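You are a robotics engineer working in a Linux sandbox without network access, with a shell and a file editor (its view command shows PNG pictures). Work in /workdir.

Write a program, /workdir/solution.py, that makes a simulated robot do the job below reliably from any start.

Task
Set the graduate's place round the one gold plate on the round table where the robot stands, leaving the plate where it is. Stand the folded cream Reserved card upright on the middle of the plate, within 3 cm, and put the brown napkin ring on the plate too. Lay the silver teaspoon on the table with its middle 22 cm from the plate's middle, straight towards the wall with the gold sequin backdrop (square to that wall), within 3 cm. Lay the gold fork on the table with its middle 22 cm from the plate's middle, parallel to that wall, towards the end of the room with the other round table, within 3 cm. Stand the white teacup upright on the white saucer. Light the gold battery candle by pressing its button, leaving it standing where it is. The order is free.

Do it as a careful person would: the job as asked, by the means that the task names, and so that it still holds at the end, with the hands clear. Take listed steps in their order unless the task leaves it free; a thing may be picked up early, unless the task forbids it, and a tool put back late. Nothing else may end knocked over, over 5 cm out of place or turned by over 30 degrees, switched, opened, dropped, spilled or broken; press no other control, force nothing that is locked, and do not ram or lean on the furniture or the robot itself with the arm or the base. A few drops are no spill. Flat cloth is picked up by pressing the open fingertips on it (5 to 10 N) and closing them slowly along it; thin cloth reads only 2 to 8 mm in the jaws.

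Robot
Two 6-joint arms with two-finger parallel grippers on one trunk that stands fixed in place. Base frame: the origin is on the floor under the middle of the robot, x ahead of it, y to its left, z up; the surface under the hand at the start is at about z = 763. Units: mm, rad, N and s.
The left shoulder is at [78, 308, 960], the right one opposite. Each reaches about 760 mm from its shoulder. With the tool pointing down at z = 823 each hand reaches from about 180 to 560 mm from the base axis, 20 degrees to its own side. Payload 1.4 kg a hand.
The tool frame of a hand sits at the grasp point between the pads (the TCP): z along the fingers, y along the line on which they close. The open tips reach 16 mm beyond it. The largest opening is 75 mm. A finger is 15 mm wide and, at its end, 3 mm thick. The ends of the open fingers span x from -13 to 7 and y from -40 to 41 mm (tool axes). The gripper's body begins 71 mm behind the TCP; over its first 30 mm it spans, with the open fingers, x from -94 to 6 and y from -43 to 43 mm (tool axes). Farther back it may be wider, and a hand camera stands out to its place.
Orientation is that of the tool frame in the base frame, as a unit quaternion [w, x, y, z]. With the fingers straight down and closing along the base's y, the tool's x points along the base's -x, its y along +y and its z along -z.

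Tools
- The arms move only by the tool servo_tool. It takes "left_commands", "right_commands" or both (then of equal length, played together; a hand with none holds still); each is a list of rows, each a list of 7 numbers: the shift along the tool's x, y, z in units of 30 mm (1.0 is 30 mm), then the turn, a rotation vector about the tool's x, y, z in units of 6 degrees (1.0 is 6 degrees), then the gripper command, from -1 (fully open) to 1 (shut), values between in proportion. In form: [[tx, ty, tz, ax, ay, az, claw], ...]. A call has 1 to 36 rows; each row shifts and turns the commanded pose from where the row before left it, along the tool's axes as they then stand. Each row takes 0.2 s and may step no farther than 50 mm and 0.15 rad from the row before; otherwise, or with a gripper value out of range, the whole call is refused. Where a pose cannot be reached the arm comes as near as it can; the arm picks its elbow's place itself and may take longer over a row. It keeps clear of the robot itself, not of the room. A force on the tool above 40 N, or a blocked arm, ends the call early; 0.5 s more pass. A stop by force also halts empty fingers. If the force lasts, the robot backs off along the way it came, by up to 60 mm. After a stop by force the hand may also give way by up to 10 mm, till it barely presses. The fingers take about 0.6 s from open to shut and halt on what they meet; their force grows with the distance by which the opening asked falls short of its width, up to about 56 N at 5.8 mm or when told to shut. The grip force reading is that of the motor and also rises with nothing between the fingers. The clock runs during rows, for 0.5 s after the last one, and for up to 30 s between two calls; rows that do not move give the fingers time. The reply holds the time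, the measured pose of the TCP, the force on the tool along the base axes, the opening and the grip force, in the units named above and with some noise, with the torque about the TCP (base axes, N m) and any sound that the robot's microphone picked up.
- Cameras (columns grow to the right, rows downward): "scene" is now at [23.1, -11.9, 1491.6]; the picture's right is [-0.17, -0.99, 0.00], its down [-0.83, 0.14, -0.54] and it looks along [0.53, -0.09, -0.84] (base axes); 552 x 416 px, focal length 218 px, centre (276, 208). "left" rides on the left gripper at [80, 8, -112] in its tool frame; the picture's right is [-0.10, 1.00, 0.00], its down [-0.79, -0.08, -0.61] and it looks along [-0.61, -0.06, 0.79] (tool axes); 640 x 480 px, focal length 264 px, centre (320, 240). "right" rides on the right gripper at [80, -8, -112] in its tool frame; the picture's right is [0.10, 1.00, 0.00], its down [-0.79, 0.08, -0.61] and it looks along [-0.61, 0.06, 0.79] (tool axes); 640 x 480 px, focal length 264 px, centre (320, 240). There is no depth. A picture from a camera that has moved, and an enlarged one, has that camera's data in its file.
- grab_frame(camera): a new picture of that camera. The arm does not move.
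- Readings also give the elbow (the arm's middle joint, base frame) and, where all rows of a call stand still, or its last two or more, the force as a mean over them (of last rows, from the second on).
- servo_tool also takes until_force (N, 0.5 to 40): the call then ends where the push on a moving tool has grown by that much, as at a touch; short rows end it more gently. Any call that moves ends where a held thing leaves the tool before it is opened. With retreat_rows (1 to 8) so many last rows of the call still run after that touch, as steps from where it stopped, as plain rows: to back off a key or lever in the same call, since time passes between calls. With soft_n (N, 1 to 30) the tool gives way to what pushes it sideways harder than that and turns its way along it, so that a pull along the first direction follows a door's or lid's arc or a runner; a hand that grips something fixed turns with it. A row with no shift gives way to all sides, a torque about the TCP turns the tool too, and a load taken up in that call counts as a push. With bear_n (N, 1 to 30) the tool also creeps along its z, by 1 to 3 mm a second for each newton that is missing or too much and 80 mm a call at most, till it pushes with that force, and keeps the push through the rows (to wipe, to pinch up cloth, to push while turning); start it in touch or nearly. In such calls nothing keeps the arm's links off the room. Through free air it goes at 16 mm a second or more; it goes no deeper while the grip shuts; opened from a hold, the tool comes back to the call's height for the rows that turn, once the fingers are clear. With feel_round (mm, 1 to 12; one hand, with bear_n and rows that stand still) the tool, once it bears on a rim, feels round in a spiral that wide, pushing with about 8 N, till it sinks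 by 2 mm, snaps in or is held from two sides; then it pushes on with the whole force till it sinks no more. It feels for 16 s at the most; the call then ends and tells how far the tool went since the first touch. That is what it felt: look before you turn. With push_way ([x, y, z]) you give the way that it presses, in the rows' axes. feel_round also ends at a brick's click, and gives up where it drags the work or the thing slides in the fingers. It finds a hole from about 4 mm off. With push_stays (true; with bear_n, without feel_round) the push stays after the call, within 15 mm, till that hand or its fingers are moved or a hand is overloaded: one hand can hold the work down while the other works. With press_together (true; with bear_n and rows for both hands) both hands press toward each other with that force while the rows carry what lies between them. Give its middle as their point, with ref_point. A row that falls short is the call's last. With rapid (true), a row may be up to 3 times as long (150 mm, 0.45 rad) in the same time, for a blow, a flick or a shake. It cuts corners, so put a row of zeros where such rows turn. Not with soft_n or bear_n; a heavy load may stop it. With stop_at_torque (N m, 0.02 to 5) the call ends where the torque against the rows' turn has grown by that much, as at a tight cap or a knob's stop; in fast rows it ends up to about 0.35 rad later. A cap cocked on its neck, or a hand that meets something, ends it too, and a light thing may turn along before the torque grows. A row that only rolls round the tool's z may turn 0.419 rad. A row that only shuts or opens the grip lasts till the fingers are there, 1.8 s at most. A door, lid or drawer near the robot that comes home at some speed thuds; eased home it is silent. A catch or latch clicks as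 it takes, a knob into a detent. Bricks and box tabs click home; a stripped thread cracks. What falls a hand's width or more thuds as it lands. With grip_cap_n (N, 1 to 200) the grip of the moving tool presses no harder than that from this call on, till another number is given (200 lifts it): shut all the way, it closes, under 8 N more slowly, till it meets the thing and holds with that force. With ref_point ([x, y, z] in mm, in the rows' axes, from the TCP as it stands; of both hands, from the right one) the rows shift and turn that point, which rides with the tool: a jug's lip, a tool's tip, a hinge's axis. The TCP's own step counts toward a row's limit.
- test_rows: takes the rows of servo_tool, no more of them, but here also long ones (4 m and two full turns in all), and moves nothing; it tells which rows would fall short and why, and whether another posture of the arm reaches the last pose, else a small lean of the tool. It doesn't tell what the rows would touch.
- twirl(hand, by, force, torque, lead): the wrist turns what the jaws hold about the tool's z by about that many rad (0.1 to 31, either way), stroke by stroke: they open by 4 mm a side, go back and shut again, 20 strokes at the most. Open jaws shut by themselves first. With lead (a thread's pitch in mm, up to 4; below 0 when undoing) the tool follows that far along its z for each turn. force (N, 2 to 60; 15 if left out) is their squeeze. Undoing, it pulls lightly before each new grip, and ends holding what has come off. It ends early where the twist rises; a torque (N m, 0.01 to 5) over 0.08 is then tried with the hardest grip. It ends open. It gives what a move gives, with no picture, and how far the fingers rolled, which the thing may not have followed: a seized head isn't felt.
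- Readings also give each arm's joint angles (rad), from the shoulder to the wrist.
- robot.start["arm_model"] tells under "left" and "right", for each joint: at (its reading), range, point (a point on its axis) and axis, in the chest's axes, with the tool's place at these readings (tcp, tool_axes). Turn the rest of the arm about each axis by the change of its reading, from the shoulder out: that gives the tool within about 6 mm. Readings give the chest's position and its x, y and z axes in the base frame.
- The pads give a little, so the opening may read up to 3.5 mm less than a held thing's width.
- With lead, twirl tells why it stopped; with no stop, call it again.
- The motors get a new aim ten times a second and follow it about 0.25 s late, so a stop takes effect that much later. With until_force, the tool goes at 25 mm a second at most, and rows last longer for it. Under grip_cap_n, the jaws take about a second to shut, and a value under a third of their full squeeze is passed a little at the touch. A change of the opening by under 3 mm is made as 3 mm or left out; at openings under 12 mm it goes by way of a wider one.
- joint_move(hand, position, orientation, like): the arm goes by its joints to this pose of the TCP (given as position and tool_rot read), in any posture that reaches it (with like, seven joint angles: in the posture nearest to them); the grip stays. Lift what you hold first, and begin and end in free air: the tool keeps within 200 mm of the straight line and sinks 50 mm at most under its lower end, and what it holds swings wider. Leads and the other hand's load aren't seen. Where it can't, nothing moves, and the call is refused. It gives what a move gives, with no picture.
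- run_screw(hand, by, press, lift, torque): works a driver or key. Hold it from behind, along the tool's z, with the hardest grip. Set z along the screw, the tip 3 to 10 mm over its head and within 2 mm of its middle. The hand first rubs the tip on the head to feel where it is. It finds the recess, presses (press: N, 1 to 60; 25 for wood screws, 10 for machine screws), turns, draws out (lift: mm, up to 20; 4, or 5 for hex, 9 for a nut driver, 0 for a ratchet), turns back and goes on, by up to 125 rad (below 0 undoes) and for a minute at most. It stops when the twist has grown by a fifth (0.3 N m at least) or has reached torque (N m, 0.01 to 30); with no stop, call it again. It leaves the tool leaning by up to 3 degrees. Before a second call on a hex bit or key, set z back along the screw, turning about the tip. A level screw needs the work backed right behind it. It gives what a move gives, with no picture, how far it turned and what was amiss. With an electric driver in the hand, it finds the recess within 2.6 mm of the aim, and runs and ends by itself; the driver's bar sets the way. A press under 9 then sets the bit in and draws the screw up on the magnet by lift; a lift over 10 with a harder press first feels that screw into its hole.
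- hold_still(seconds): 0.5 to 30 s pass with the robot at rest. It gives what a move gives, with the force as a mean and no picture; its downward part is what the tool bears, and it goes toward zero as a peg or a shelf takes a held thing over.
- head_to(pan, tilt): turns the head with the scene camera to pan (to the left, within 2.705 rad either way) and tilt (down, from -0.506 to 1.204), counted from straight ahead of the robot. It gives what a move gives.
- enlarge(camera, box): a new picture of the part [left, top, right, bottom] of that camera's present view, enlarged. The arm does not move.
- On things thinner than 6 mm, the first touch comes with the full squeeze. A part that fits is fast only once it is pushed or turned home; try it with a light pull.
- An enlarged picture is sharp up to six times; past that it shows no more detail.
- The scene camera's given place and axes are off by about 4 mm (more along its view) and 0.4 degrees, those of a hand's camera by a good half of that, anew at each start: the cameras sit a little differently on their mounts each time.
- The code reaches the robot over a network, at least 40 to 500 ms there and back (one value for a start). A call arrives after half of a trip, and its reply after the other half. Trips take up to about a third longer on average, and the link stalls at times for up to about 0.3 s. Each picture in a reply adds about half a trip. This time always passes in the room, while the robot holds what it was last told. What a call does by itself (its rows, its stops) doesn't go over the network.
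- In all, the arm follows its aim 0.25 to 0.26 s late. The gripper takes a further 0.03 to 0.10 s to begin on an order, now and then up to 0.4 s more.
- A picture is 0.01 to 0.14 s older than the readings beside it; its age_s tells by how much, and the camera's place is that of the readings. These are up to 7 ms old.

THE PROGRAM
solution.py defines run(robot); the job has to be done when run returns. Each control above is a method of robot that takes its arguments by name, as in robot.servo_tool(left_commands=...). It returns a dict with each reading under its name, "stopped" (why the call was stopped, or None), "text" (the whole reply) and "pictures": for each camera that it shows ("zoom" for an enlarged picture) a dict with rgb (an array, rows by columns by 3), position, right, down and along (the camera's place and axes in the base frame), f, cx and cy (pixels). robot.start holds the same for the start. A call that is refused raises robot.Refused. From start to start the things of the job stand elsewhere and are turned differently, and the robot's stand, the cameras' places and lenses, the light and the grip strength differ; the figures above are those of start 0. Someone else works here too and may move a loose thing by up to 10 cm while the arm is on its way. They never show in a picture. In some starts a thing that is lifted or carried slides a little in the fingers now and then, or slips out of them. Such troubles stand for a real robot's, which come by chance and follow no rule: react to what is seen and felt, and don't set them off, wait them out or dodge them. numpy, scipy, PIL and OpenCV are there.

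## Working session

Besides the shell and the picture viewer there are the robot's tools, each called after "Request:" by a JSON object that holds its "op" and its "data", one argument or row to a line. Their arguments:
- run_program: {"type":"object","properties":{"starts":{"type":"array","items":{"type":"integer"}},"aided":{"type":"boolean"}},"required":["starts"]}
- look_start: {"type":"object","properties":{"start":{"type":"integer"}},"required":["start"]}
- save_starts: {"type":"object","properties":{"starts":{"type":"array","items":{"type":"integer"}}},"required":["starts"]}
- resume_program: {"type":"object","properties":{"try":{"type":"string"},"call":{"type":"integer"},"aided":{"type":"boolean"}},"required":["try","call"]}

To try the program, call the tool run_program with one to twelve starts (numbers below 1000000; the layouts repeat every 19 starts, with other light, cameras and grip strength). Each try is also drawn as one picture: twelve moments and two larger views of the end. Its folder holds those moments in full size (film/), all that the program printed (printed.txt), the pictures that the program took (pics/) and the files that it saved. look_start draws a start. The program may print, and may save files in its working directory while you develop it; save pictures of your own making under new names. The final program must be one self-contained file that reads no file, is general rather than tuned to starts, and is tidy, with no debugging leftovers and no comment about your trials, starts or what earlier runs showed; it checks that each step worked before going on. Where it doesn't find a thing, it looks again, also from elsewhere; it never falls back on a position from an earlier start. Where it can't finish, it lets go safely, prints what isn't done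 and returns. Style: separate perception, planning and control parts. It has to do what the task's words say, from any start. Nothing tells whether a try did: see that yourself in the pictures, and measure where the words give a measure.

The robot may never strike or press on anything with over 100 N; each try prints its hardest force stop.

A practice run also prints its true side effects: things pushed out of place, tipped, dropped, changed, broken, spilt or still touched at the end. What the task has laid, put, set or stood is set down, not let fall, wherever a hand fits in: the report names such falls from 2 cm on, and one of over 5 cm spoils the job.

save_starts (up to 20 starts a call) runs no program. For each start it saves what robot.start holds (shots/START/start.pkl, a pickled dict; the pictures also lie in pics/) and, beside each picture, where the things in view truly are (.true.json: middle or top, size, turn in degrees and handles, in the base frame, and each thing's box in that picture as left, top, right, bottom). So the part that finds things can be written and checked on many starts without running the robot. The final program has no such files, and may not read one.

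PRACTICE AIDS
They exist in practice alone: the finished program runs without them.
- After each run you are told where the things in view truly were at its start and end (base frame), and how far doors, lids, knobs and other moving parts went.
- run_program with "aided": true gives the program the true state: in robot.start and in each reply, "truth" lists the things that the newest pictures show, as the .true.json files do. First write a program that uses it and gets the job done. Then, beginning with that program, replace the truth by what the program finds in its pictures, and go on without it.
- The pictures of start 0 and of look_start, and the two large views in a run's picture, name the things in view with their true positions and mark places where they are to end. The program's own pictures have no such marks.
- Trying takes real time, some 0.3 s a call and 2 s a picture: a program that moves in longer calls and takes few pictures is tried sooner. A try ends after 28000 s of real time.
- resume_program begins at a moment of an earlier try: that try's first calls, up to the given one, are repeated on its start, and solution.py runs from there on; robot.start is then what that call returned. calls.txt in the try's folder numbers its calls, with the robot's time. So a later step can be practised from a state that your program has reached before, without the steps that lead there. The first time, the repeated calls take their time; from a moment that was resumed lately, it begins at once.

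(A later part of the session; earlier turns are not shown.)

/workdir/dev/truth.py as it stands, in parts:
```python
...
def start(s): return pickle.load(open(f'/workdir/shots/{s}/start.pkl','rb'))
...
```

View /workdir/dev/sheet0.png

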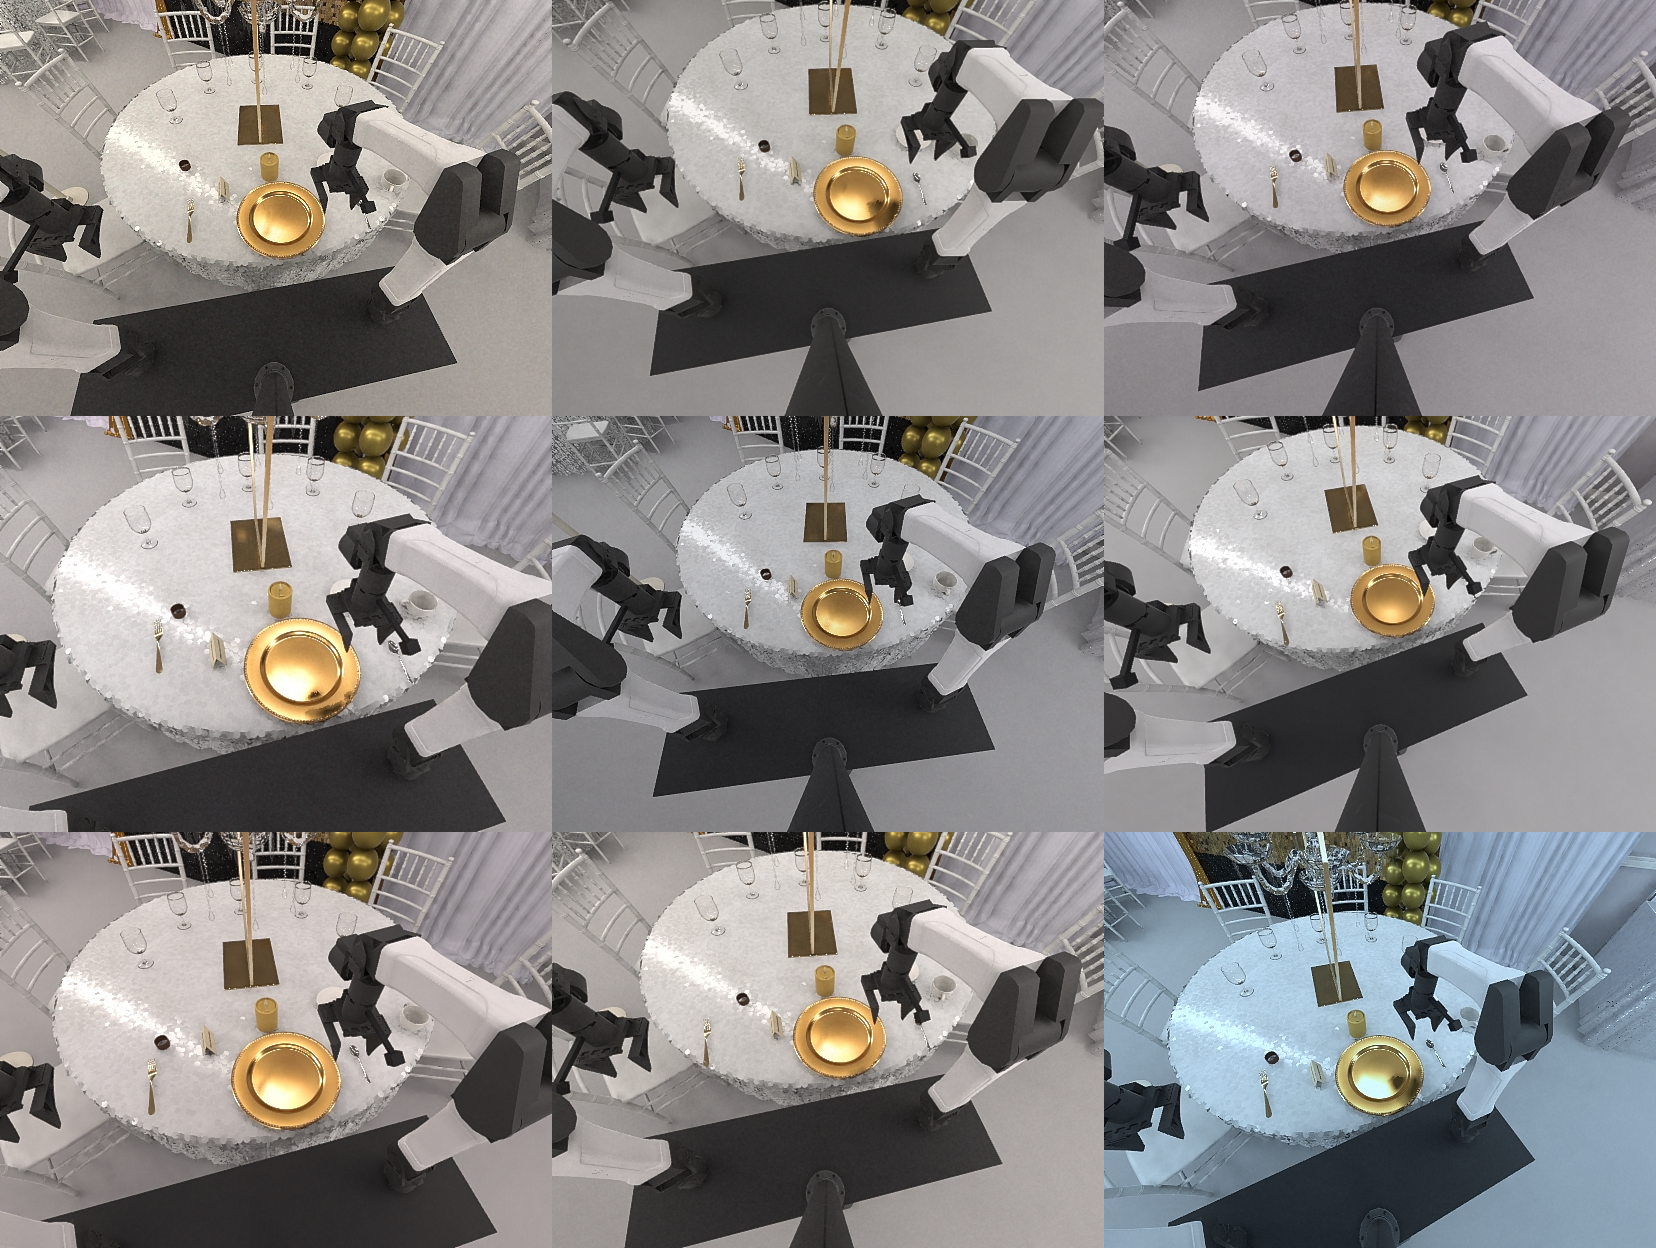

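View /workdir/dev/sheet1.png

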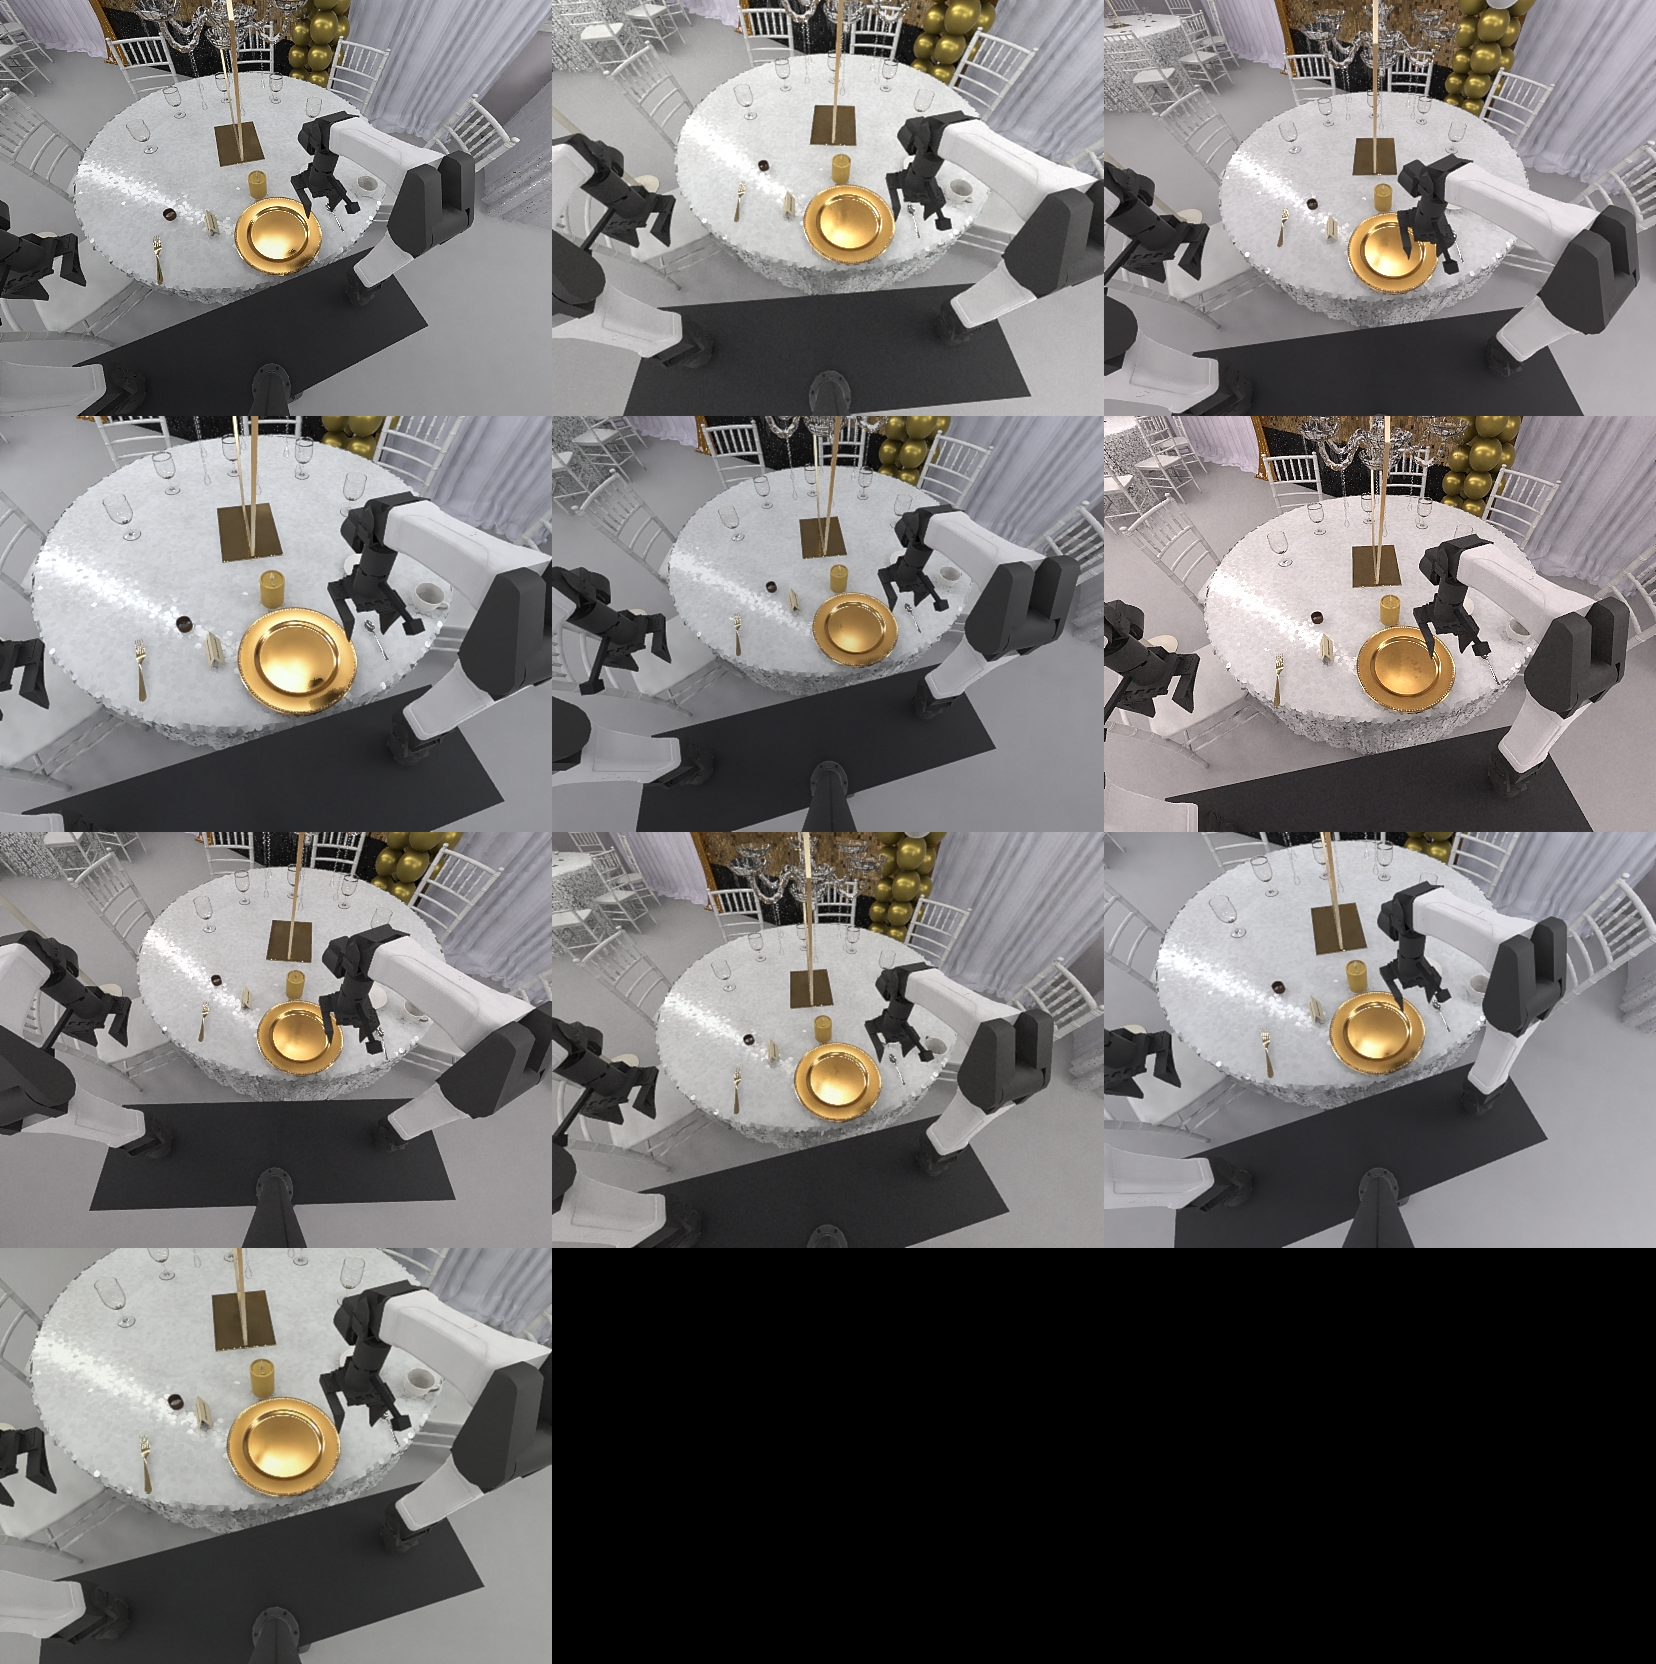

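```bash
cd /workdir; cat > solution.py <<'E'
import numpy as np, pickle, time
def proj(p,X):
    d=np.array(X)-p['position']
    return p['cx']+p['f']*d@p['right']/(d@p['along']), p['cy']+p['f']*d@p['down']/(d@p['along'])
def run(robot):
    print([m for m in dir(robot) if not m.startswith('_')])
    r=robot.joint_move(hand='right',position=[130,-560,1050],orientation=[0,0.6,0.8,0])
    print(r['text'])
    r=robot.head_to(pan=-0.2,tilt=0.95)
    print(r['text']); print(r.keys(), r['pictures'].keys())
    r=robot.grab_frame(camera='scene')
    print(r['text'])
    p=r['pictures']['scene']
    for t in r['truth']:
        print(t)
        if t['name'] in('table card','teaspoon','fork','napkin ring','teacup','battery candle','saucer','charger plate'):
            u,v=proj(p,t.get('centre',t.get('top')))
            w=46 if t['name']!='charger plate' else 80
            z=robot.enlarge(camera='scene',box=[int(u-w),int(v-w*.75),int(u+w),int(v+w*.75)])
            q=z['pictures']['zoom']
            print(t['name'],{k:(v if k!='rgb' else v.shape) for k,v in q.items()})
    for pan,tilt in[(-0.8,0.2),(0,0.2),(0.8,0.2),(1.6,0.2),(2.4,0.2),(-1.6,0.2),(-2.4,0.2)]:
        r=robot.head_to(pan=pan,tilt=tilt)
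        if 'scene' not in r['pictures']: robot.grab_frame(camera='scene')
E
```

```text
(no output)
```

Request:
{"op": "run_program", "data": {
  "starts": [0],
  "aided": true
}}

```text
start 0: the program crashed; ended at 0 s after 1 calls; force stops 0; side effects: none; picture: runs/002_start0/film.png
truly, at the start (base frame, mm): table card middle [586.0, 103.0, 791.0], turned 0.0 degrees; charger top [431.0, -106.0, 767.0], turned -135.0 degrees; teaspoon middle [397.0, -424.0, 770.0], turned 0.0 degrees; front round table top [1025.0, -106.0, 763.0], turned -135.0 degrees; fork middle [478.0, 232.0, 771.0], turned 0.0 degrees; napkin ring middle [756.0, 261.0, 777.0], turned -43.0 degrees; teacup middle [495.0, -572.0, 794.0], turned 146.0 degrees; gold candle button middle [632.0, -99.0, 858.0], slid to -0.0 (shut 0.0, open 2.0); charger plate middle [431.0, -106.0, 772.0], turned -135.0 degrees; battery candle middle [651.0, -99.0, 825.0], turned -90.0 degrees; saucer middle [647.0, -384.0, 773.0], turned 137.0 degrees
truly, at the end (base frame, mm): table card middle [586.0, 103.0, 791.0], turned 0.0 degrees; charger top [431.0, -106.0, 767.0], turned -135.0 degrees; teaspoon middle [397.0, -424.0, 770.0], turned 0.0 degrees; front round table top [1025.0, -106.0, 763.0], turned -135.0 degrees; fork middle [478.0, 232.0, 771.0], turned 0.0 degrees; napkin ring middle [756.0, 261.0, 777.0], turned -43.0 degrees; teacup middle [495.0, -572.0, 794.0], turned 146.0 degrees; gold candle button middle [632.0, -99.0, 858.0], slid to -0.0 (shut 0.0, open 2.0); charger plate middle [431.0, -106.0, 772.0], turned -135.0 degrees; battery candle middle [651.0, -99.0, 825.0], turned -90.0 degrees; saucer middle [647.0, -384.0, 773.0], turned 137.0 degrees
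truly, parts that move: gold candle button slides from 0 (shut) to 2 (open) mm: -0 at the start, -0 to -0 on the way, -0 at the end
['Refused', 'start']
Traceback (most recent call last):
  File "solution.py", line 7, in run
    r=robot.joint_move(hand='right',position=[130,-560,1050],orientation=[0,0.6,0.8,0])
Refused: it found no way there; nothing moved
```

```bash
cd /workdir; cat > dev/kin.py <<'E'
import numpy as np
from scipy.spatial.transform import Rotation as Rot
class Kin:
    def __init__(s,start,hand):
        m=start['arm_model'][hand]
        s.idx=[i for i,a in enumerate(m['axis']) if np.linalg.norm(a)>.5]
        C=np.array(start['chest axes']).T; c=np.array(start['chest position'])
        s.at=np.array(m['at'])[s.idx]; s.rng=np.array(m['range'])[s.idx]
        s.pt=np.array(m['point'])[s.idx]@C.T+c
        ax=np.array(m['axis'])[s.idx]@C.T; s.ax=ax/np.linalg.norm(ax,axis=1)[:,None]
        s.tcp=C@np.array(m['tcp'])+c; s.R=Rot.from_matrix(C@np.array(m['tool_axes']).T).as_matrix()
    def chain(s,q):
        R=np.eye(3);t=np.zeros(3);P=[];A=[]
        for i in range(6):
            P.append(R@s.pt[i]+t);A.append(R@s.ax[i])
            Ri=Rot.from_rotvec(s.ax[i]*(q[i]-s.at[i])).as_matrix()
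            t=t+R@(s.pt[i]-Ri@s.pt[i]);R=R@Ri
        return R@s.tcp+t,R@s.R,np.array(P),np.array(A)
    def ik(s,p,R,q,it=60):
        q=np.array(q,float)
        for _ in range(it):
            p0,R0,P,A=s.chain(q)
            e=np.r_[p-p0,200*Rot.from_matrix(R@R0.T).as_rotvec()]
            if np.linalg.norm(e)<.05: break
            J=np.r_[np.cross(A,p0-P).T,200*A.T]
            dq=np.linalg.solve(J.T@J+25*np.eye(6),J.T@e)
            dq*=min(1,.3/np.abs(dq).max())
            q=np.clip(q+dq,s.rng[:,0],s.rng[:,1])
        return q,np.linalg.norm(e)
def tool(yaw,lean=0,leandir=None):
    R=Rot.from_euler('z',yaw).as_matrix()@np.diag([-1.,1,-1])
    d=yaw if leandir is None else leandir
    return Rot.from_rotvec(np.array([np.sin(d),-np.cos(d),0])*lean).as_matrix()@R
if __name__=='__main__':
    from truth import *
    np.set_printoptions(precision=1,suppress=True)
    d=start(0)
    for h in('left','right'):
        k=Kin(d,h)
        for q in([0,0,0,0,np.pi/2,0],[0,0,np.pi/2,np.pi/2,np.pi/2,0],[0,np.pi/2,0,0,np.pi/2,0]):
            p,R,P,A=k.chain(q);print(h,q,p,'\n',R.round(2),'\n',P,'\n',A.round(2))
    k=Kin(d,'right')
    for z in(770,820,870,950,1050):
      for lean in(-15,0,15,30,45,60):
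        ok=[r for r in range(100,800,10) if k.ik(np.array([60+r,-300,z]),tool(0,np.radians(lean)),k.at)[1]<1]
        print(z,lean,ok[:1],ok[-1:])
E
cd dev; python3 kin.py
```

```text
left [0, 0, 0, 0, 1.5707963267948966, 0] [  64.   299.9 1709.3] 
 [[ 1. -0.  0.]
 [ 0.  1.  0.]
 [-0. -0.  1.]] 
 [[  60.   299.9  919.2]
 [  80.   299.9  960.1]
 [  80.   299.9 1224.1]
 [  20.1  299.9 1469.1]
 [ -19.5  299.9 1543. ]
 [  20.1  299.9 1578.4]] 
 [[ 0.  0. -1.]
 [-0.  1.  0.]
 [-0.  1.  0.]
 [-0.  1.  0.]
 [-1. -0. -0.]
 [-0. -0. -1.]]
left [0, 0, 1.5707963267948966, 1.5707963267948966, 1.5707963267948966, 0] [ 281.   300.  1043.8] 
 [[-1. -0. -0.]
 [-0.  1.  0.]
 [ 0.  0. -1.]] 
 [[  60.   299.9  919.2]
 [  80.   299.9  960.1]
 [  80.   299.9 1224.1]
 [ 325.   299.9 1284.1]
 [ 364.6  300.  1210.1]
 [ 325.   300.  1174.8]] 
 [[ 0.  0. -1.]
 [-0.  1.  0.]
 [-0.  1.  0.]
 [-0.  1.  0.]
 [ 1.  0.  0.]
 [ 0. -0.  1.]]
left [0, 1.5707963267948966, 0, 0, 1.5707963267948966, 0] [829.3 300.1 976.1] 
 [[-0. -0.  1.]
 [ 0.  1.  0.]
 [-1.  0. -0.]] 
 [[  60.   299.9  919.2]
 [  80.   299.9  960.1]
 [ 344.   299.9  960.1]
 [ 589.   300.  1020. ]
 [ 662.9  300.  1059.6]
 [ 698.3  300.  1020.1]] 
 [[ 0.  0. -1.]
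 [-0.  1.  0.]
 [-0.  1. -0.]
 [-0.  1. -0.]
 [-0. -0.  1.]
 [-1. -0.  0.]]
right [0, 0, 0, 0, 1.5707963267948966, 0] [  64.1 -300.1 1709.5] 
 [[ 1. -0. -0.]
 [ 0.  1.  0.]
 [ 0. -0.  1.]] 
 [[  60.2 -300.1  919.2]
 [  80.2 -300.1  960.1]
 [  80.2 -300.  1224.1]
 [  20.2 -300.1 1469.1]
 [ -19.4 -300.1 1543.1]
 [  20.2 -300.1 1578.4]] 
 [[ 0.  0.  1.]
 [-0.  1.  0.]
 [-0.  1. -0.]
 [-0.  1. -0.]
 [ 1.  0. -0.]
 [-0.  0.  1.]]
right [0, 0, 1.5707963267948966, 1.5707963267948966, 1.5707963267948966, 0] [ 281.2 -300.1 1043.7] 
 [[-1. -0.  0.]
 [-0.  1.  0.]
 [-0.  0. -1.]] 
 [[  60.2 -300.1  919.2]
 [  80.2 -300.1  960.1]
 [  80.2 -300.  1224.1]
 [ 325.1 -300.  1284.1]
 [ 364.7 -300.  1210.1]
 [ 325.1 -300.  1174.8]] 
 [[ 0.  0.  1.]
 [-0.  1.  0.]
 [-0.  1. -0.]
 [-0.  1. -0.]
 [-1. -0.  0.]
 [ 0.  0. -1.]]
right [0, 1.5707963267948966, 0, 0, 1.5707963267948966, 0] [ 829.5 -300.   976.1] 
 [[ 0. -0.  1.]
 [ 0.  1.  0.]
 [-1.  0.  0.]] 
 [[  60.2 -300.1  919.2]
 [  80.2 -300.1  960.1]
 [ 344.2 -300.   960.1]
 [ 589.2 -300.  1020.1]
 [ 663.2 -299.9 1059.7]
 [ 698.5 -300.  1020.1]] 
 [[ 0.  0.  1.]
 [-0.  1.  0.]
 [-0.  1.  0.]
 [-0.  1.  0.]
 [-0. -0. -1.]
 [ 1.  0.  0.]]
770 -15 [100] [420]
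770 0 [100] [490]
770 15 [110] [550]
770 30 [180] [610]
770 45 [250] [670]
770 60 [310] [720]
820 -15 [100] [410]
820 0 [100] [480]
820 15 [100] [540]
820 30 [100] [610]
820 45 [220] [670]
820 60 [290] [720]
870 -15 [100] [380]
870 0 [100] [460]
870 15 [100] [530]
870 30 [100] [600]
870 45 [130] [660]
870 60 [260] [710]
950 -15 [100] [300]
950 0 [100] [410]
950 15 [100] [500]
950 30 [100] [570]
950 45 [100] [640]
950 60 [160] [700]
1050 -15 [] []
1050 0 [] []
1050 15 [120] [410]
1050 30 [100] [500]
1050 45 [100] [580]
1050 60 [100] [660]
```

```bash
cd /workdir; cat > dev/probe_lib.py <<'E'
import numpy as np, pickle, time
from scipy.spatial.transform import Rotation as Rot
np.set_printoptions(precision=1,suppress=True,linewidth=200)
def proj(p,X):
    d=np.array(X)-p['position']
    return p['cx']+p['f']*d@p['right']/(d@p['along']), p['cy']+p['f']*d@p['down']/(d@p['along'])
def pose(r,h):
    w,x,y,z=r[h+'_tool_rot']
    return np.array(r[h+'_position'],float),Rot.from_quat([x,y,z,w]).as_matrix()
def tool(yaw,lean=0,leandir=None):
    yaw=np.radians(yaw);lean=np.radians(lean)
    R=Rot.from_euler('z',yaw).as_matrix()@np.diag([-1.,1,-1])
    d=yaw if leandir is None else np.radians(leandir)
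    return Rot.from_rotvec(np.array([np.sin(d),-np.cos(d),0])*lean).as_matrix()@R
def rows(p0,R0,p1,R1,claw,step=35,ang=.12):
    rv=Rot.from_matrix(R0.T@R1).as_rotvec()
    n=int(max(1,np.ceil(np.linalg.norm(p1-p0)/step),np.ceil(np.linalg.norm(rv)/ang)))
    out=[];R=R0
    for i in range(n):
        out.append([*(R.T@(p1-p0)/n/30),*(rv/n/np.radians(6)),claw])
        R=R@Rot.from_rotvec(rv/n).as_matrix()
    return [[float(x) for x in r] for r in out]
E
cat dev/probe_lib.py > solution.py; cat >> solution.py <<'E'
def run(robot):
    r=robot.start
    def go(h,p,R,claw=-1,**k):
        nonlocal r
        p0,R0=pose(r,h)
        r=robot.servo_tool(**{h+'_commands':rows(p0,R0,np.array(p,float),R,claw)},**k)
        p1,R1=pose(r,h)
        print(h,p,'err',p1-p,np.degrees(Rot.from_matrix(R1@R.T).as_rotvec()),r[h+'_force'],r['stopped'],r['time_s'],list(r['pictures']))
    go('right',[120,-560,1000],tool(-75,10))
    print(r['text'])
    for i in range(3):
        r=robot.servo_tool(right_commands=[[0,0,0,0,0,0,-1]]); print(r['right_position'],r['time_s'])
    r=robot.head_to(pan=-0.2,tilt=0.95)
    print(r['text']); print(r.keys(), r['pictures'].keys())
    r=robot.grab_frame(camera='scene')
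    print(r['text'])
    p=r['pictures']['scene']
    for t in r['truth']:
        if t['name'] in('table card','teaspoon','fork','napkin ring','teacup','battery candle','saucer','charger plate') and 'centre' in t:
            u,v=proj(p,t.get('centre',t.get('top')))
            w=32 if t['name']!='charger plate' else 80
            z=robot.enlarge(camera='scene',box=[int(u-w),int(v-w*.75),int(u+w),int(v+w*.75)])
            q=z['pictures']['zoom']
            print(t['name'],z['text'],{k:(v if k!='rgb' else v.shape) for k,v in q.items()})
    for pan,tilt in[(-0.8,0.2),(0,0.2),(0.8,0.2),(1.6,0.2),(2.4,0.2),(-1.6,0.2),(-2.4,0.2)]:
        r=robot.head_to(pan=pan,tilt=tilt)
        if 'scene' not in r['pictures']: robot.grab_frame(camera='scene')
E
```

```text
(no output)
```

Request:
{"op": "run_program", "data": {
  "starts": [0],
  "aided": true
}}

```text
start 0: the program ran to its end; ended at 25 s after 25 calls; force stops 0; side effects: none; picture: runs/003_start0/film.png
truly, at the start (base frame, mm): table card middle [586.0, 103.0, 791.0], turned 0.0 degrees; charger top [431.0, -106.0, 767.0], turned -135.0 degrees; teaspoon middle [397.0, -424.0, 770.0], turned 0.0 degrees; front round table top [1025.0, -106.0, 763.0], turned -135.0 degrees; fork middle [478.0, 232.0, 771.0], turned 0.0 degrees; napkin ring middle [756.0, 261.0, 777.0], turned -43.0 degrees; teacup middle [495.0, -572.0, 794.0], turned 146.0 degrees; gold candle button middle [632.0, -99.0, 858.0], slid to -0.0 (shut 0.0, open 2.0); charger plate middle [431.0, -106.0, 772.0], turned -135.0 degrees; battery candle middle [651.0, -99.0, 825.0], turned -90.0 degrees; saucer middle [647.0, -384.0, 773.0], turned 137.0 degrees
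truly, at the end (base frame, mm): table card middle [586.0, 103.0, 791.0], turned 0.0 degrees; charger top [431.0, -106.0, 767.0], turned -135.0 degrees; teaspoon middle [397.0, -424.0, 770.0], turned 0.0 degrees; front round table top [1025.0, -106.0, 763.0], turned -135.0 degrees; fork middle [478.0, 232.0, 771.0], turned 0.0 degrees; napkin ring middle [756.0, 261.0, 777.0], turned -43.0 degrees; teacup middle [495.0, -572.0, 794.0], turned 146.0 degrees; gold candle button middle [632.0, -99.0, 858.0], slid to -0.0 (shut 0.0, open 2.0)
truly, parts that move: gold candle button slides from 0 (shut) to 2 (open) mm: -0 at the start, -0 to -0 on the way, -0 at the end
0, -0.002, 1.0, 0.005]
left_force: [0.6, 0.5, -0.2]
left_torque: [0.0, 0.0, 0.01]
left_grip_width: 75.2
left_grasp_force: 0.1
left_joint angles: [-0.4, 0.103, 0.0, 1.723, 1.311, 1.58, -0.396]
left_elbow: [103.0, 318.0, 1223.0]
right_position: [119.7, -557.6, 998.7]
right_tool_rot: [0.065, 0.605, 0.792, -0.053]
right_force: [-0.6, 3.9, -2.3]
right_torque: [0.03, 0.03, 0.03]
right_grip_width: 75.2
right_grasp_force: 0.0
right_joint angles: [-1.339, -0.014, 0.0, 1.749, 1.239, 1.571, -0.033]
right_elbow: [63.9, -316.1, 1224.0]
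chest position: [0.1, -0.1, 960.1]
chest axes: [[1.0, 0.0, 0.0], [0.0, 1.0, 0.0], [0.0, 0.0, 1.0]]
head pan, tilt: [-0.199, 0.951]
dict_keys(['stopped', 'text', 'time_s', 'left_position', 'left_tool_rot', 'left_force', 'left_torque', 'left_grip_width', 'left_grasp_force', 'left_joint angles', 'left_elbow', 'right_position', 'right_tool_rot', 'right_force', 'right_torque', 'right_grip_width', 'right_grasp_force', 'right_joint angles', 'right_elbow', 'chest position', 'chest axes', 'head pan, tilt', 'truth', 'pictures']) dict_keys([])
taken
table card 8.63 times; it has an f, cx and cy of its own {'position': array([  25.8,  -14.5, 1495.3]), 'right': array([-0.2, -1. ,  0. ]), 'down': array([-0.8,  0.2, -0.6]), 'along': array([ 0.6, -0.1, -0.8]), 'f': 1878.6, 'cx': 767.6, 'cy': 251.1, 'age_s': 0.035, 'rgb': (416, 552, 3)}
teaspoon 8.63 times; it has an f, cx and cy of its own {'position': array([  25.8,  -14.5, 1495.3]), 'right': array([-0.2, -1. ,  0. ]), 'down': array([-0.8,  0.2, -0.6]), 'along': array([ 0.6, -0.1, -0.8]), 'f': 1878.6, 'cx': -448.5, 'cy': 78.6, 'age_s': 0.025, 'rgb': (416, 552, 3)}
fork 8.63 times; it has an f, cx and cy of its own {'position': array([  25.8,  -14.5, 1495.3]), 'right': array([-0.2, -1. ,  0. ]), 'down': array([-0.8,  0.2, -0.6]), 'along': array([ 0.6, -0.1, -0.8]), 'f': 1878.6, 'cx': 1043.6, 'cy': -16.2, 'age_s': 0.049, 'rgb': (416, 552, 3)}
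napkin ring 8.63 times; it has an f, cx and cy of its own {'position': array([  25.8,  -14.5, 1495.3]), 'right': array([-0.2, -1. ,  0. ]), 'down': array([-0.8,  0.2, -0.6]), 'along': array([ 0.6, -0.1, -0.8]), 'f': 1878.6, 'cx': 1086.8, 'cy': 449.5, 'age_s': 0.04, 'rgb': (416, 552, 3)}
teacup 8.63 times; it has an f, cx and cy of its own {'position': array([  25.8,  -14.5, 1495.3]), 'right': array([-0.2, -1. ,  0. ]), 'down': array([-0.8,  0.2, -0.6]), 'along': array([ 0.6, -0.1, -0.8]), 'f': 1878.6, 'cx': -664.1, 'cy': 328.8, 'age_s': 0.031, 'rgb': (416, 552, 3)}
```

```bash
cd /workdir; ls runs/003_start0 runs/003_start0/pics runs/003_start0/film; head -30 runs/003_start0/printed.txt; cat runs/003_start0/calls.txt | cut -c1-200; cat > dev/sheet.py <<'E'
import sys
from PIL import Image, ImageDraw
def sheet(files,out,cols=3,w=None):
    ims=[Image.open(f).convert('RGB') for f in files]
    w=w or ims[0].width
    ims=[m.resize((w,round(m.height*w/m.width)),Image.LANCZOS) for m in ims]
    h=max(m.height for m in ims)
    W=Image.new('RGB',(w*cols,h*((len(ims)+cols-1)//cols)))
    for i,m in enumerate(ims):
        ImageDraw.Draw(m).text((3,3),'/'.join(files[i].split('/')[-3::2]),fill=(255,0,0))
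        W.paste(m,((i%cols)*w,(i//cols)*h))
    W.save(out)
if __name__=='__main__':
    sheet(sys.argv[3:],'/workdir/dev/s.png',int(sys.argv[1]),int(sys.argv[2]))
E
python3 dev/sheet.py 3 552 runs/003_start0/pics/*zoom.png
```

```text
runs/003_start0:
calls.txt
film
film.png
pics
printed.txt
solution.py

runs/003_start0/film:
00_0s.png
01_6s.png
02_7s.png
03_10s.png
04_12s.png
05_14s.png
06_14s.png
07_16s.png
08_19s.png
09_23s.png
10_25s.png
11_25s.png

runs/003_start0/pics:
000_left.json
000_left.png
000_right.json
000_right.png
000_scene.json
000_scene.png
007_scene.json
007_scene.png
008_zoom.json
008_zoom.png
009_zoom.json
009_zoom.png
010_zoom.json
010_zoom.png
011_zoom.json
011_zoom.png
012_zoom.json
012_zoom.png
014_scene.json
014_scene.png
016_scene.json
016_scene.png
018_scene.json
018_scene.png
020_scene.json
020_scene.png
022_scene.json
022_scene.png
024_scene.json
024_scene.png
026_scene.json
026_scene.png
right [120, -560, 1000] err [-0.3  2.6 -1.4] [0.3 0.4 0.2] [0.2, 4.7, -3.0] None 2.8 []
time_s: 2.8
left_position: [292.2, 418.3, 978.5]
left_tool_rot: [0.0, -0.002, 1.0, 0.005]
left_force: [0.3, -0.7, -0.1]
left_torque: [0.01, 0.02, -0.02]
left_grip_width: 75.2
left_grasp_force: 0.0
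left_joint angles: [-0.4, 0.103, 0.0, 1.723, 1.311, 1.58, -0.396]
left_elbow: [103.0, 318.0, 1223.0]
right_position: [119.7, -557.4, 998.6]
right_tool_rot: [0.065, 0.605, 0.792, -0.053]
right_force: [0.2, 4.7, -3.0]
right_torque: [0.02, 0.05, 0.04]
right_grip_width: 75.2
right_grasp_force: 0.1
right_joint angles: [-1.339, -0.014, 0.0, 1.751, 1.239, 1.571, -0.033]
right_elbow: [63.9, -316.1, 1224.0]
right joints allow a turn about the tool's z of: [2.094, -2.094]
chest position: [0.1, -0.1, 960.1]
chest axes: [[1.0, 0.0, 0.0], [0.0, 1.0, 0.0], [0.0, 0.0, 1.0]]
head pan, tilt: [-0.171, 1.002]
[119.7, -557.5, 998.6] 3.7
[119.7, -557.5, 998.6] 4.6
[119.7, -557.6, 998.7] 5.5
time_s: 6.8
left_position: [292.2, 418.3, 978.5]
left_tool_rot: [0.0, -0.002, 1.0, 0.005]
left_force: [0.6, 0.5, -0.2]
left_torque: [0.0, 0.0, 0.01]
1 2.8 s servo_tool
2 3.7 s servo_tool
3 4.6 s servo_tool
4 5.5 s servo_tool
5 6.8 s head_to
6 7.0 s grab_frame
7 7.3 s enlarge
8 7.5 s enlarge
9 7.8 s enlarge
10 8.1 s enlarge
11 8.4 s enlarge
12 10.2 s head_to
13 10.4 s grab_frame
14 12.3 s head_to
15 12.4 s grab_frame
16 14.3 s head_to
17 14.5 s grab_frame
18 16.3 s head_to
19 16.5 s grab_frame
20 18.3 s head_to
21 18.5 s grab_frame
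22 22.5 s head_to
23 22.7 s grab_frame
24 24.5 s head_to
25 24.7 s grab_frame
```

View /workdir/dev/s.png

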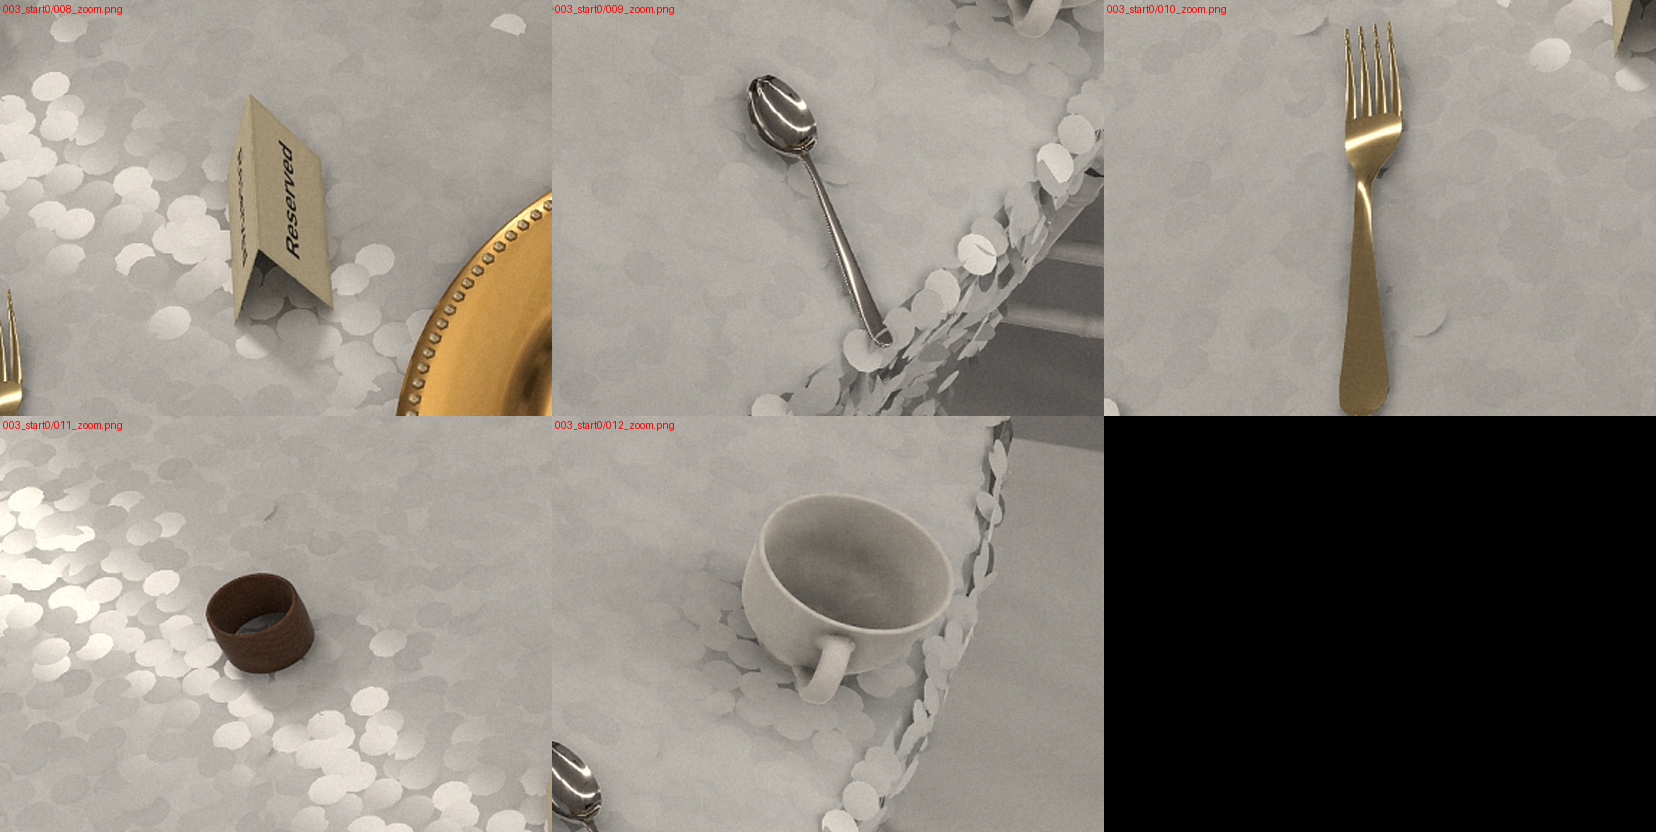

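```bash
cd /workdir; python3 dev/sheet.py 3 552 runs/003_start0/pics/0{07,14,16,18,20,22,24,26}_scene.png runs/003_start0/film/11_25s.png
```

```text
(no output)
```

View /workdir/dev/s.png

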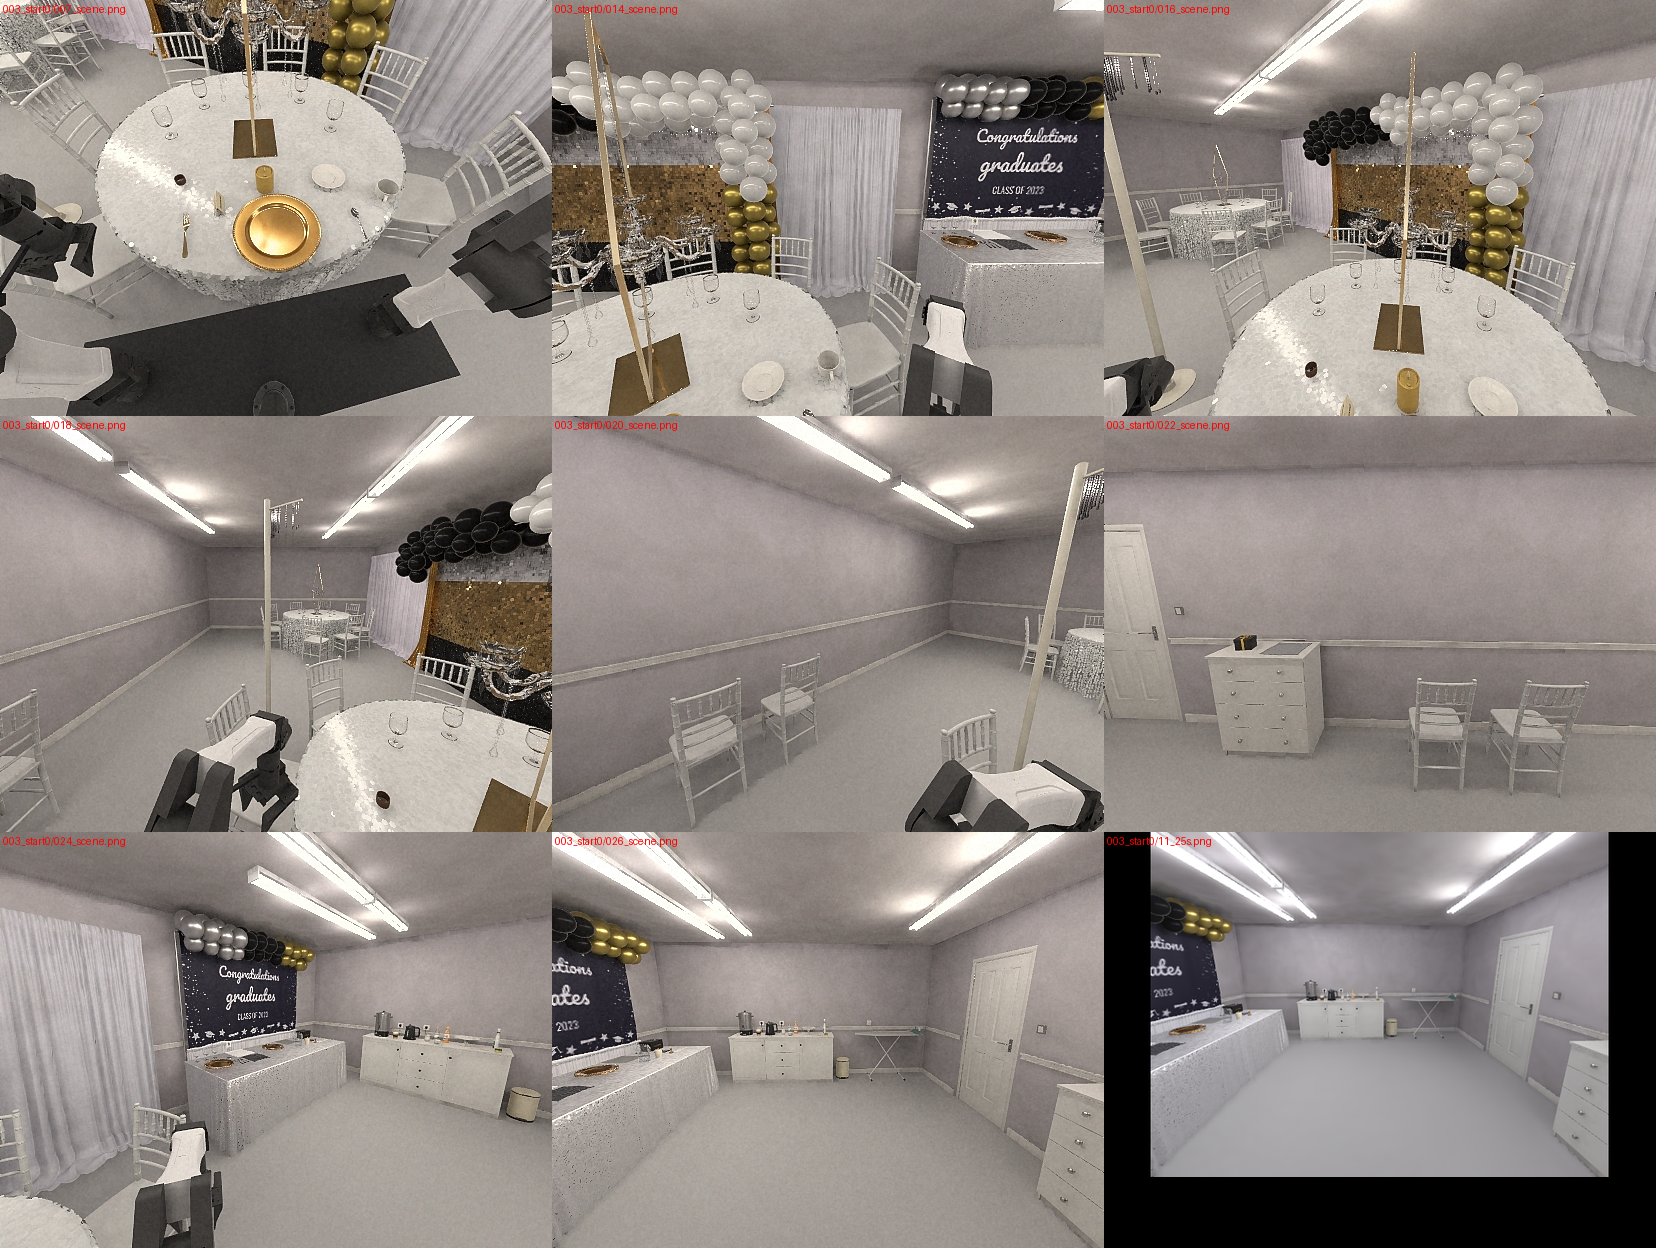

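```bash
cd /workdir; cat dev/probe_lib.py > solution.py; cat >> solution.py <<'E'
def run(robot):
    r=robot.start
    log=[]
    def go(h,p,R,claw=-1,**k):
        nonlocal r
        p0,R0=pose(r,h)
        r=robot.servo_tool(**{h+'_commands':rows(p0,R0,np.array(p,float),R,claw)},**k)
        p1,R1=pose(r,h)
        print(h,p,'err',p1-p,np.degrees(Rot.from_matrix(R1@R.T).as_rotvec()),r[h+'_force'],r['stopped'],r['time_s'],list(r['pictures']))
    def zoom(p,X,w):
        u,v=proj(p,X)
        return robot.enlarge(camera='scene',box=[int(u-w),int(v-w*.75),int(u+w),int(v+w*.75)])
    go('right',[120,-560,1000],tool(-75,10))
    r=robot.head_to(pan=-0.2,tilt=0.95)
    r=robot.grab_frame(camera='scene')
    p=r['pictures']['scene']
    print([t['name'] for t in r['truth']])
    zoom(p,[651,-99,825],32);zoom(p,[647,-384,773],40);zoom(p,[431,-106,773],70)
    go('right',[400,-300,1000],tool(0,20))
    go('right',[590,-115,960],tool(20,35))
    x=robot.grab_frame(camera='right'); print(x['truth'])
    robot.enlarge(camera='right',box=[220,100,420,250])
    go('right',[400,-150,1000],tool(90,-0),claw=1)
    zoom(p,[400,-150,1050],90)
    robot.grab_frame(camera='right')
    go('right',[400,-100,1150],tool(20,80),claw=1)
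    zoom(p,[350,-100,1150],120)
    go('right',[450,-100,1150],tool(30,80)@Rot.from_euler('z',90,degrees=True).as_matrix(),claw=1)
    zoom(p,[400,-120,1150],120)
    go('right',[450,-100,1150],tool(30,80)@Rot.from_euler('z',-20,degrees=True).as_matrix(),claw=-1)
    go('right',[450,-100,1150],tool(30,80)@Rot.from_euler('z',-90,degrees=True).as_matrix(),claw=-1)
    zoom(p,[400,-120,1150],120)
E
```

```text
(no output)
```

Request:
{"op": "run_program", "data": {
  "starts": [0],
  "aided": true
}}

```text
start 0: the program crashed; ended at 5 s after 6 calls; force stops 0; side effects: none; picture: runs/004_start0/film.png
truly, at the start (base frame, mm): table card middle [586.0, 103.0, 791.0], turned 0.0 degrees; charger top [431.0, -106.0, 767.0], turned -135.0 degrees; teaspoon middle [397.0, -424.0, 770.0], turned 0.0 degrees; front round table top [1025.0, -106.0, 763.0], turned -135.0 degrees; fork middle [478.0, 232.0, 771.0], turned 0.0 degrees; napkin ring middle [756.0, 261.0, 777.0], turned -43.0 degrees; teacup middle [495.0, -572.0, 794.0], turned 146.0 degrees; gold candle button middle [632.0, -99.0, 858.0], slid to -0.0 (shut 0.0, open 2.0); charger plate middle [431.0, -106.0, 772.0], turned -135.0 degrees; battery candle middle [651.0, -99.0, 825.0], turned -90.0 degrees; saucer middle [647.0, -384.0, 773.0], turned 137.0 degrees
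truly, at the end (base frame, mm): table card middle [586.0, 103.0, 791.0], turned 0.0 degrees; charger top [431.0, -106.0, 767.0], turned -135.0 degrees; teaspoon middle [397.0, -424.0, 770.0], turned 0.0 degrees; front round table top [1025.0, -106.0, 763.0], turned -135.0 degrees; fork middle [478.0, 232.0, 771.0], turned 0.0 degrees; napkin ring middle [756.0, 261.0, 777.0], turned -43.0 degrees; teacup middle [495.0, -572.0, 794.0], turned 146.0 degrees; saucer top [647.0, -384.0, 769.0], turned 137.0 degrees; gold candle button middle [632.0, -99.0, 858.0], slid to -0.0 (shut 0.0, open 2.0)
truly, parts that move: gold candle button slides from 0 (shut) to 2 (open) mm: -0 at the start, -0 to -0 on the way, -0 at the end
right [120, -560, 1000] err [-0.3  2.6 -1.4] [0.3 0.4 0.2] [0.2, 4.7, -3.0] None 2.8 []
['table card', 'charger', 'teaspoon', 'front round table', 'fork', 'napkin ring', 'teacup', 'saucer', 'gold candle button']
Traceback (most recent call last):
  File "solution.py", line 41, in run
    go('right',[400,-300,1000],tool(0,20))
    ~~^^^^^^^^^^^^^^^^^^^^^^^^^^^^^^^^^^^^
  File "solution.py", line 28, in go
    p0,R0=pose(r,h)
          ~~~~^^^^^
  File "solution.py", line 8, in pose
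    w,x,y,z=r[h+'_tool_rot']
            ~^^^^^^^^^^^^^^^
KeyError: 'right_tool_rot'
```

```bash
cd /workdir; python3 - <<'E'
s=open('solution.py').read()
s=s.replace("""    r=robot.grab_frame(camera='scene')
    p=r['pictures']['scene']
    print([t['name'] for t in r['truth']])""","""    x=robot.grab_frame(camera='scene')
    p=x['pictures']['scene']""")
open('solution.py','w').write(s)
E
```

```text
(no output)
```

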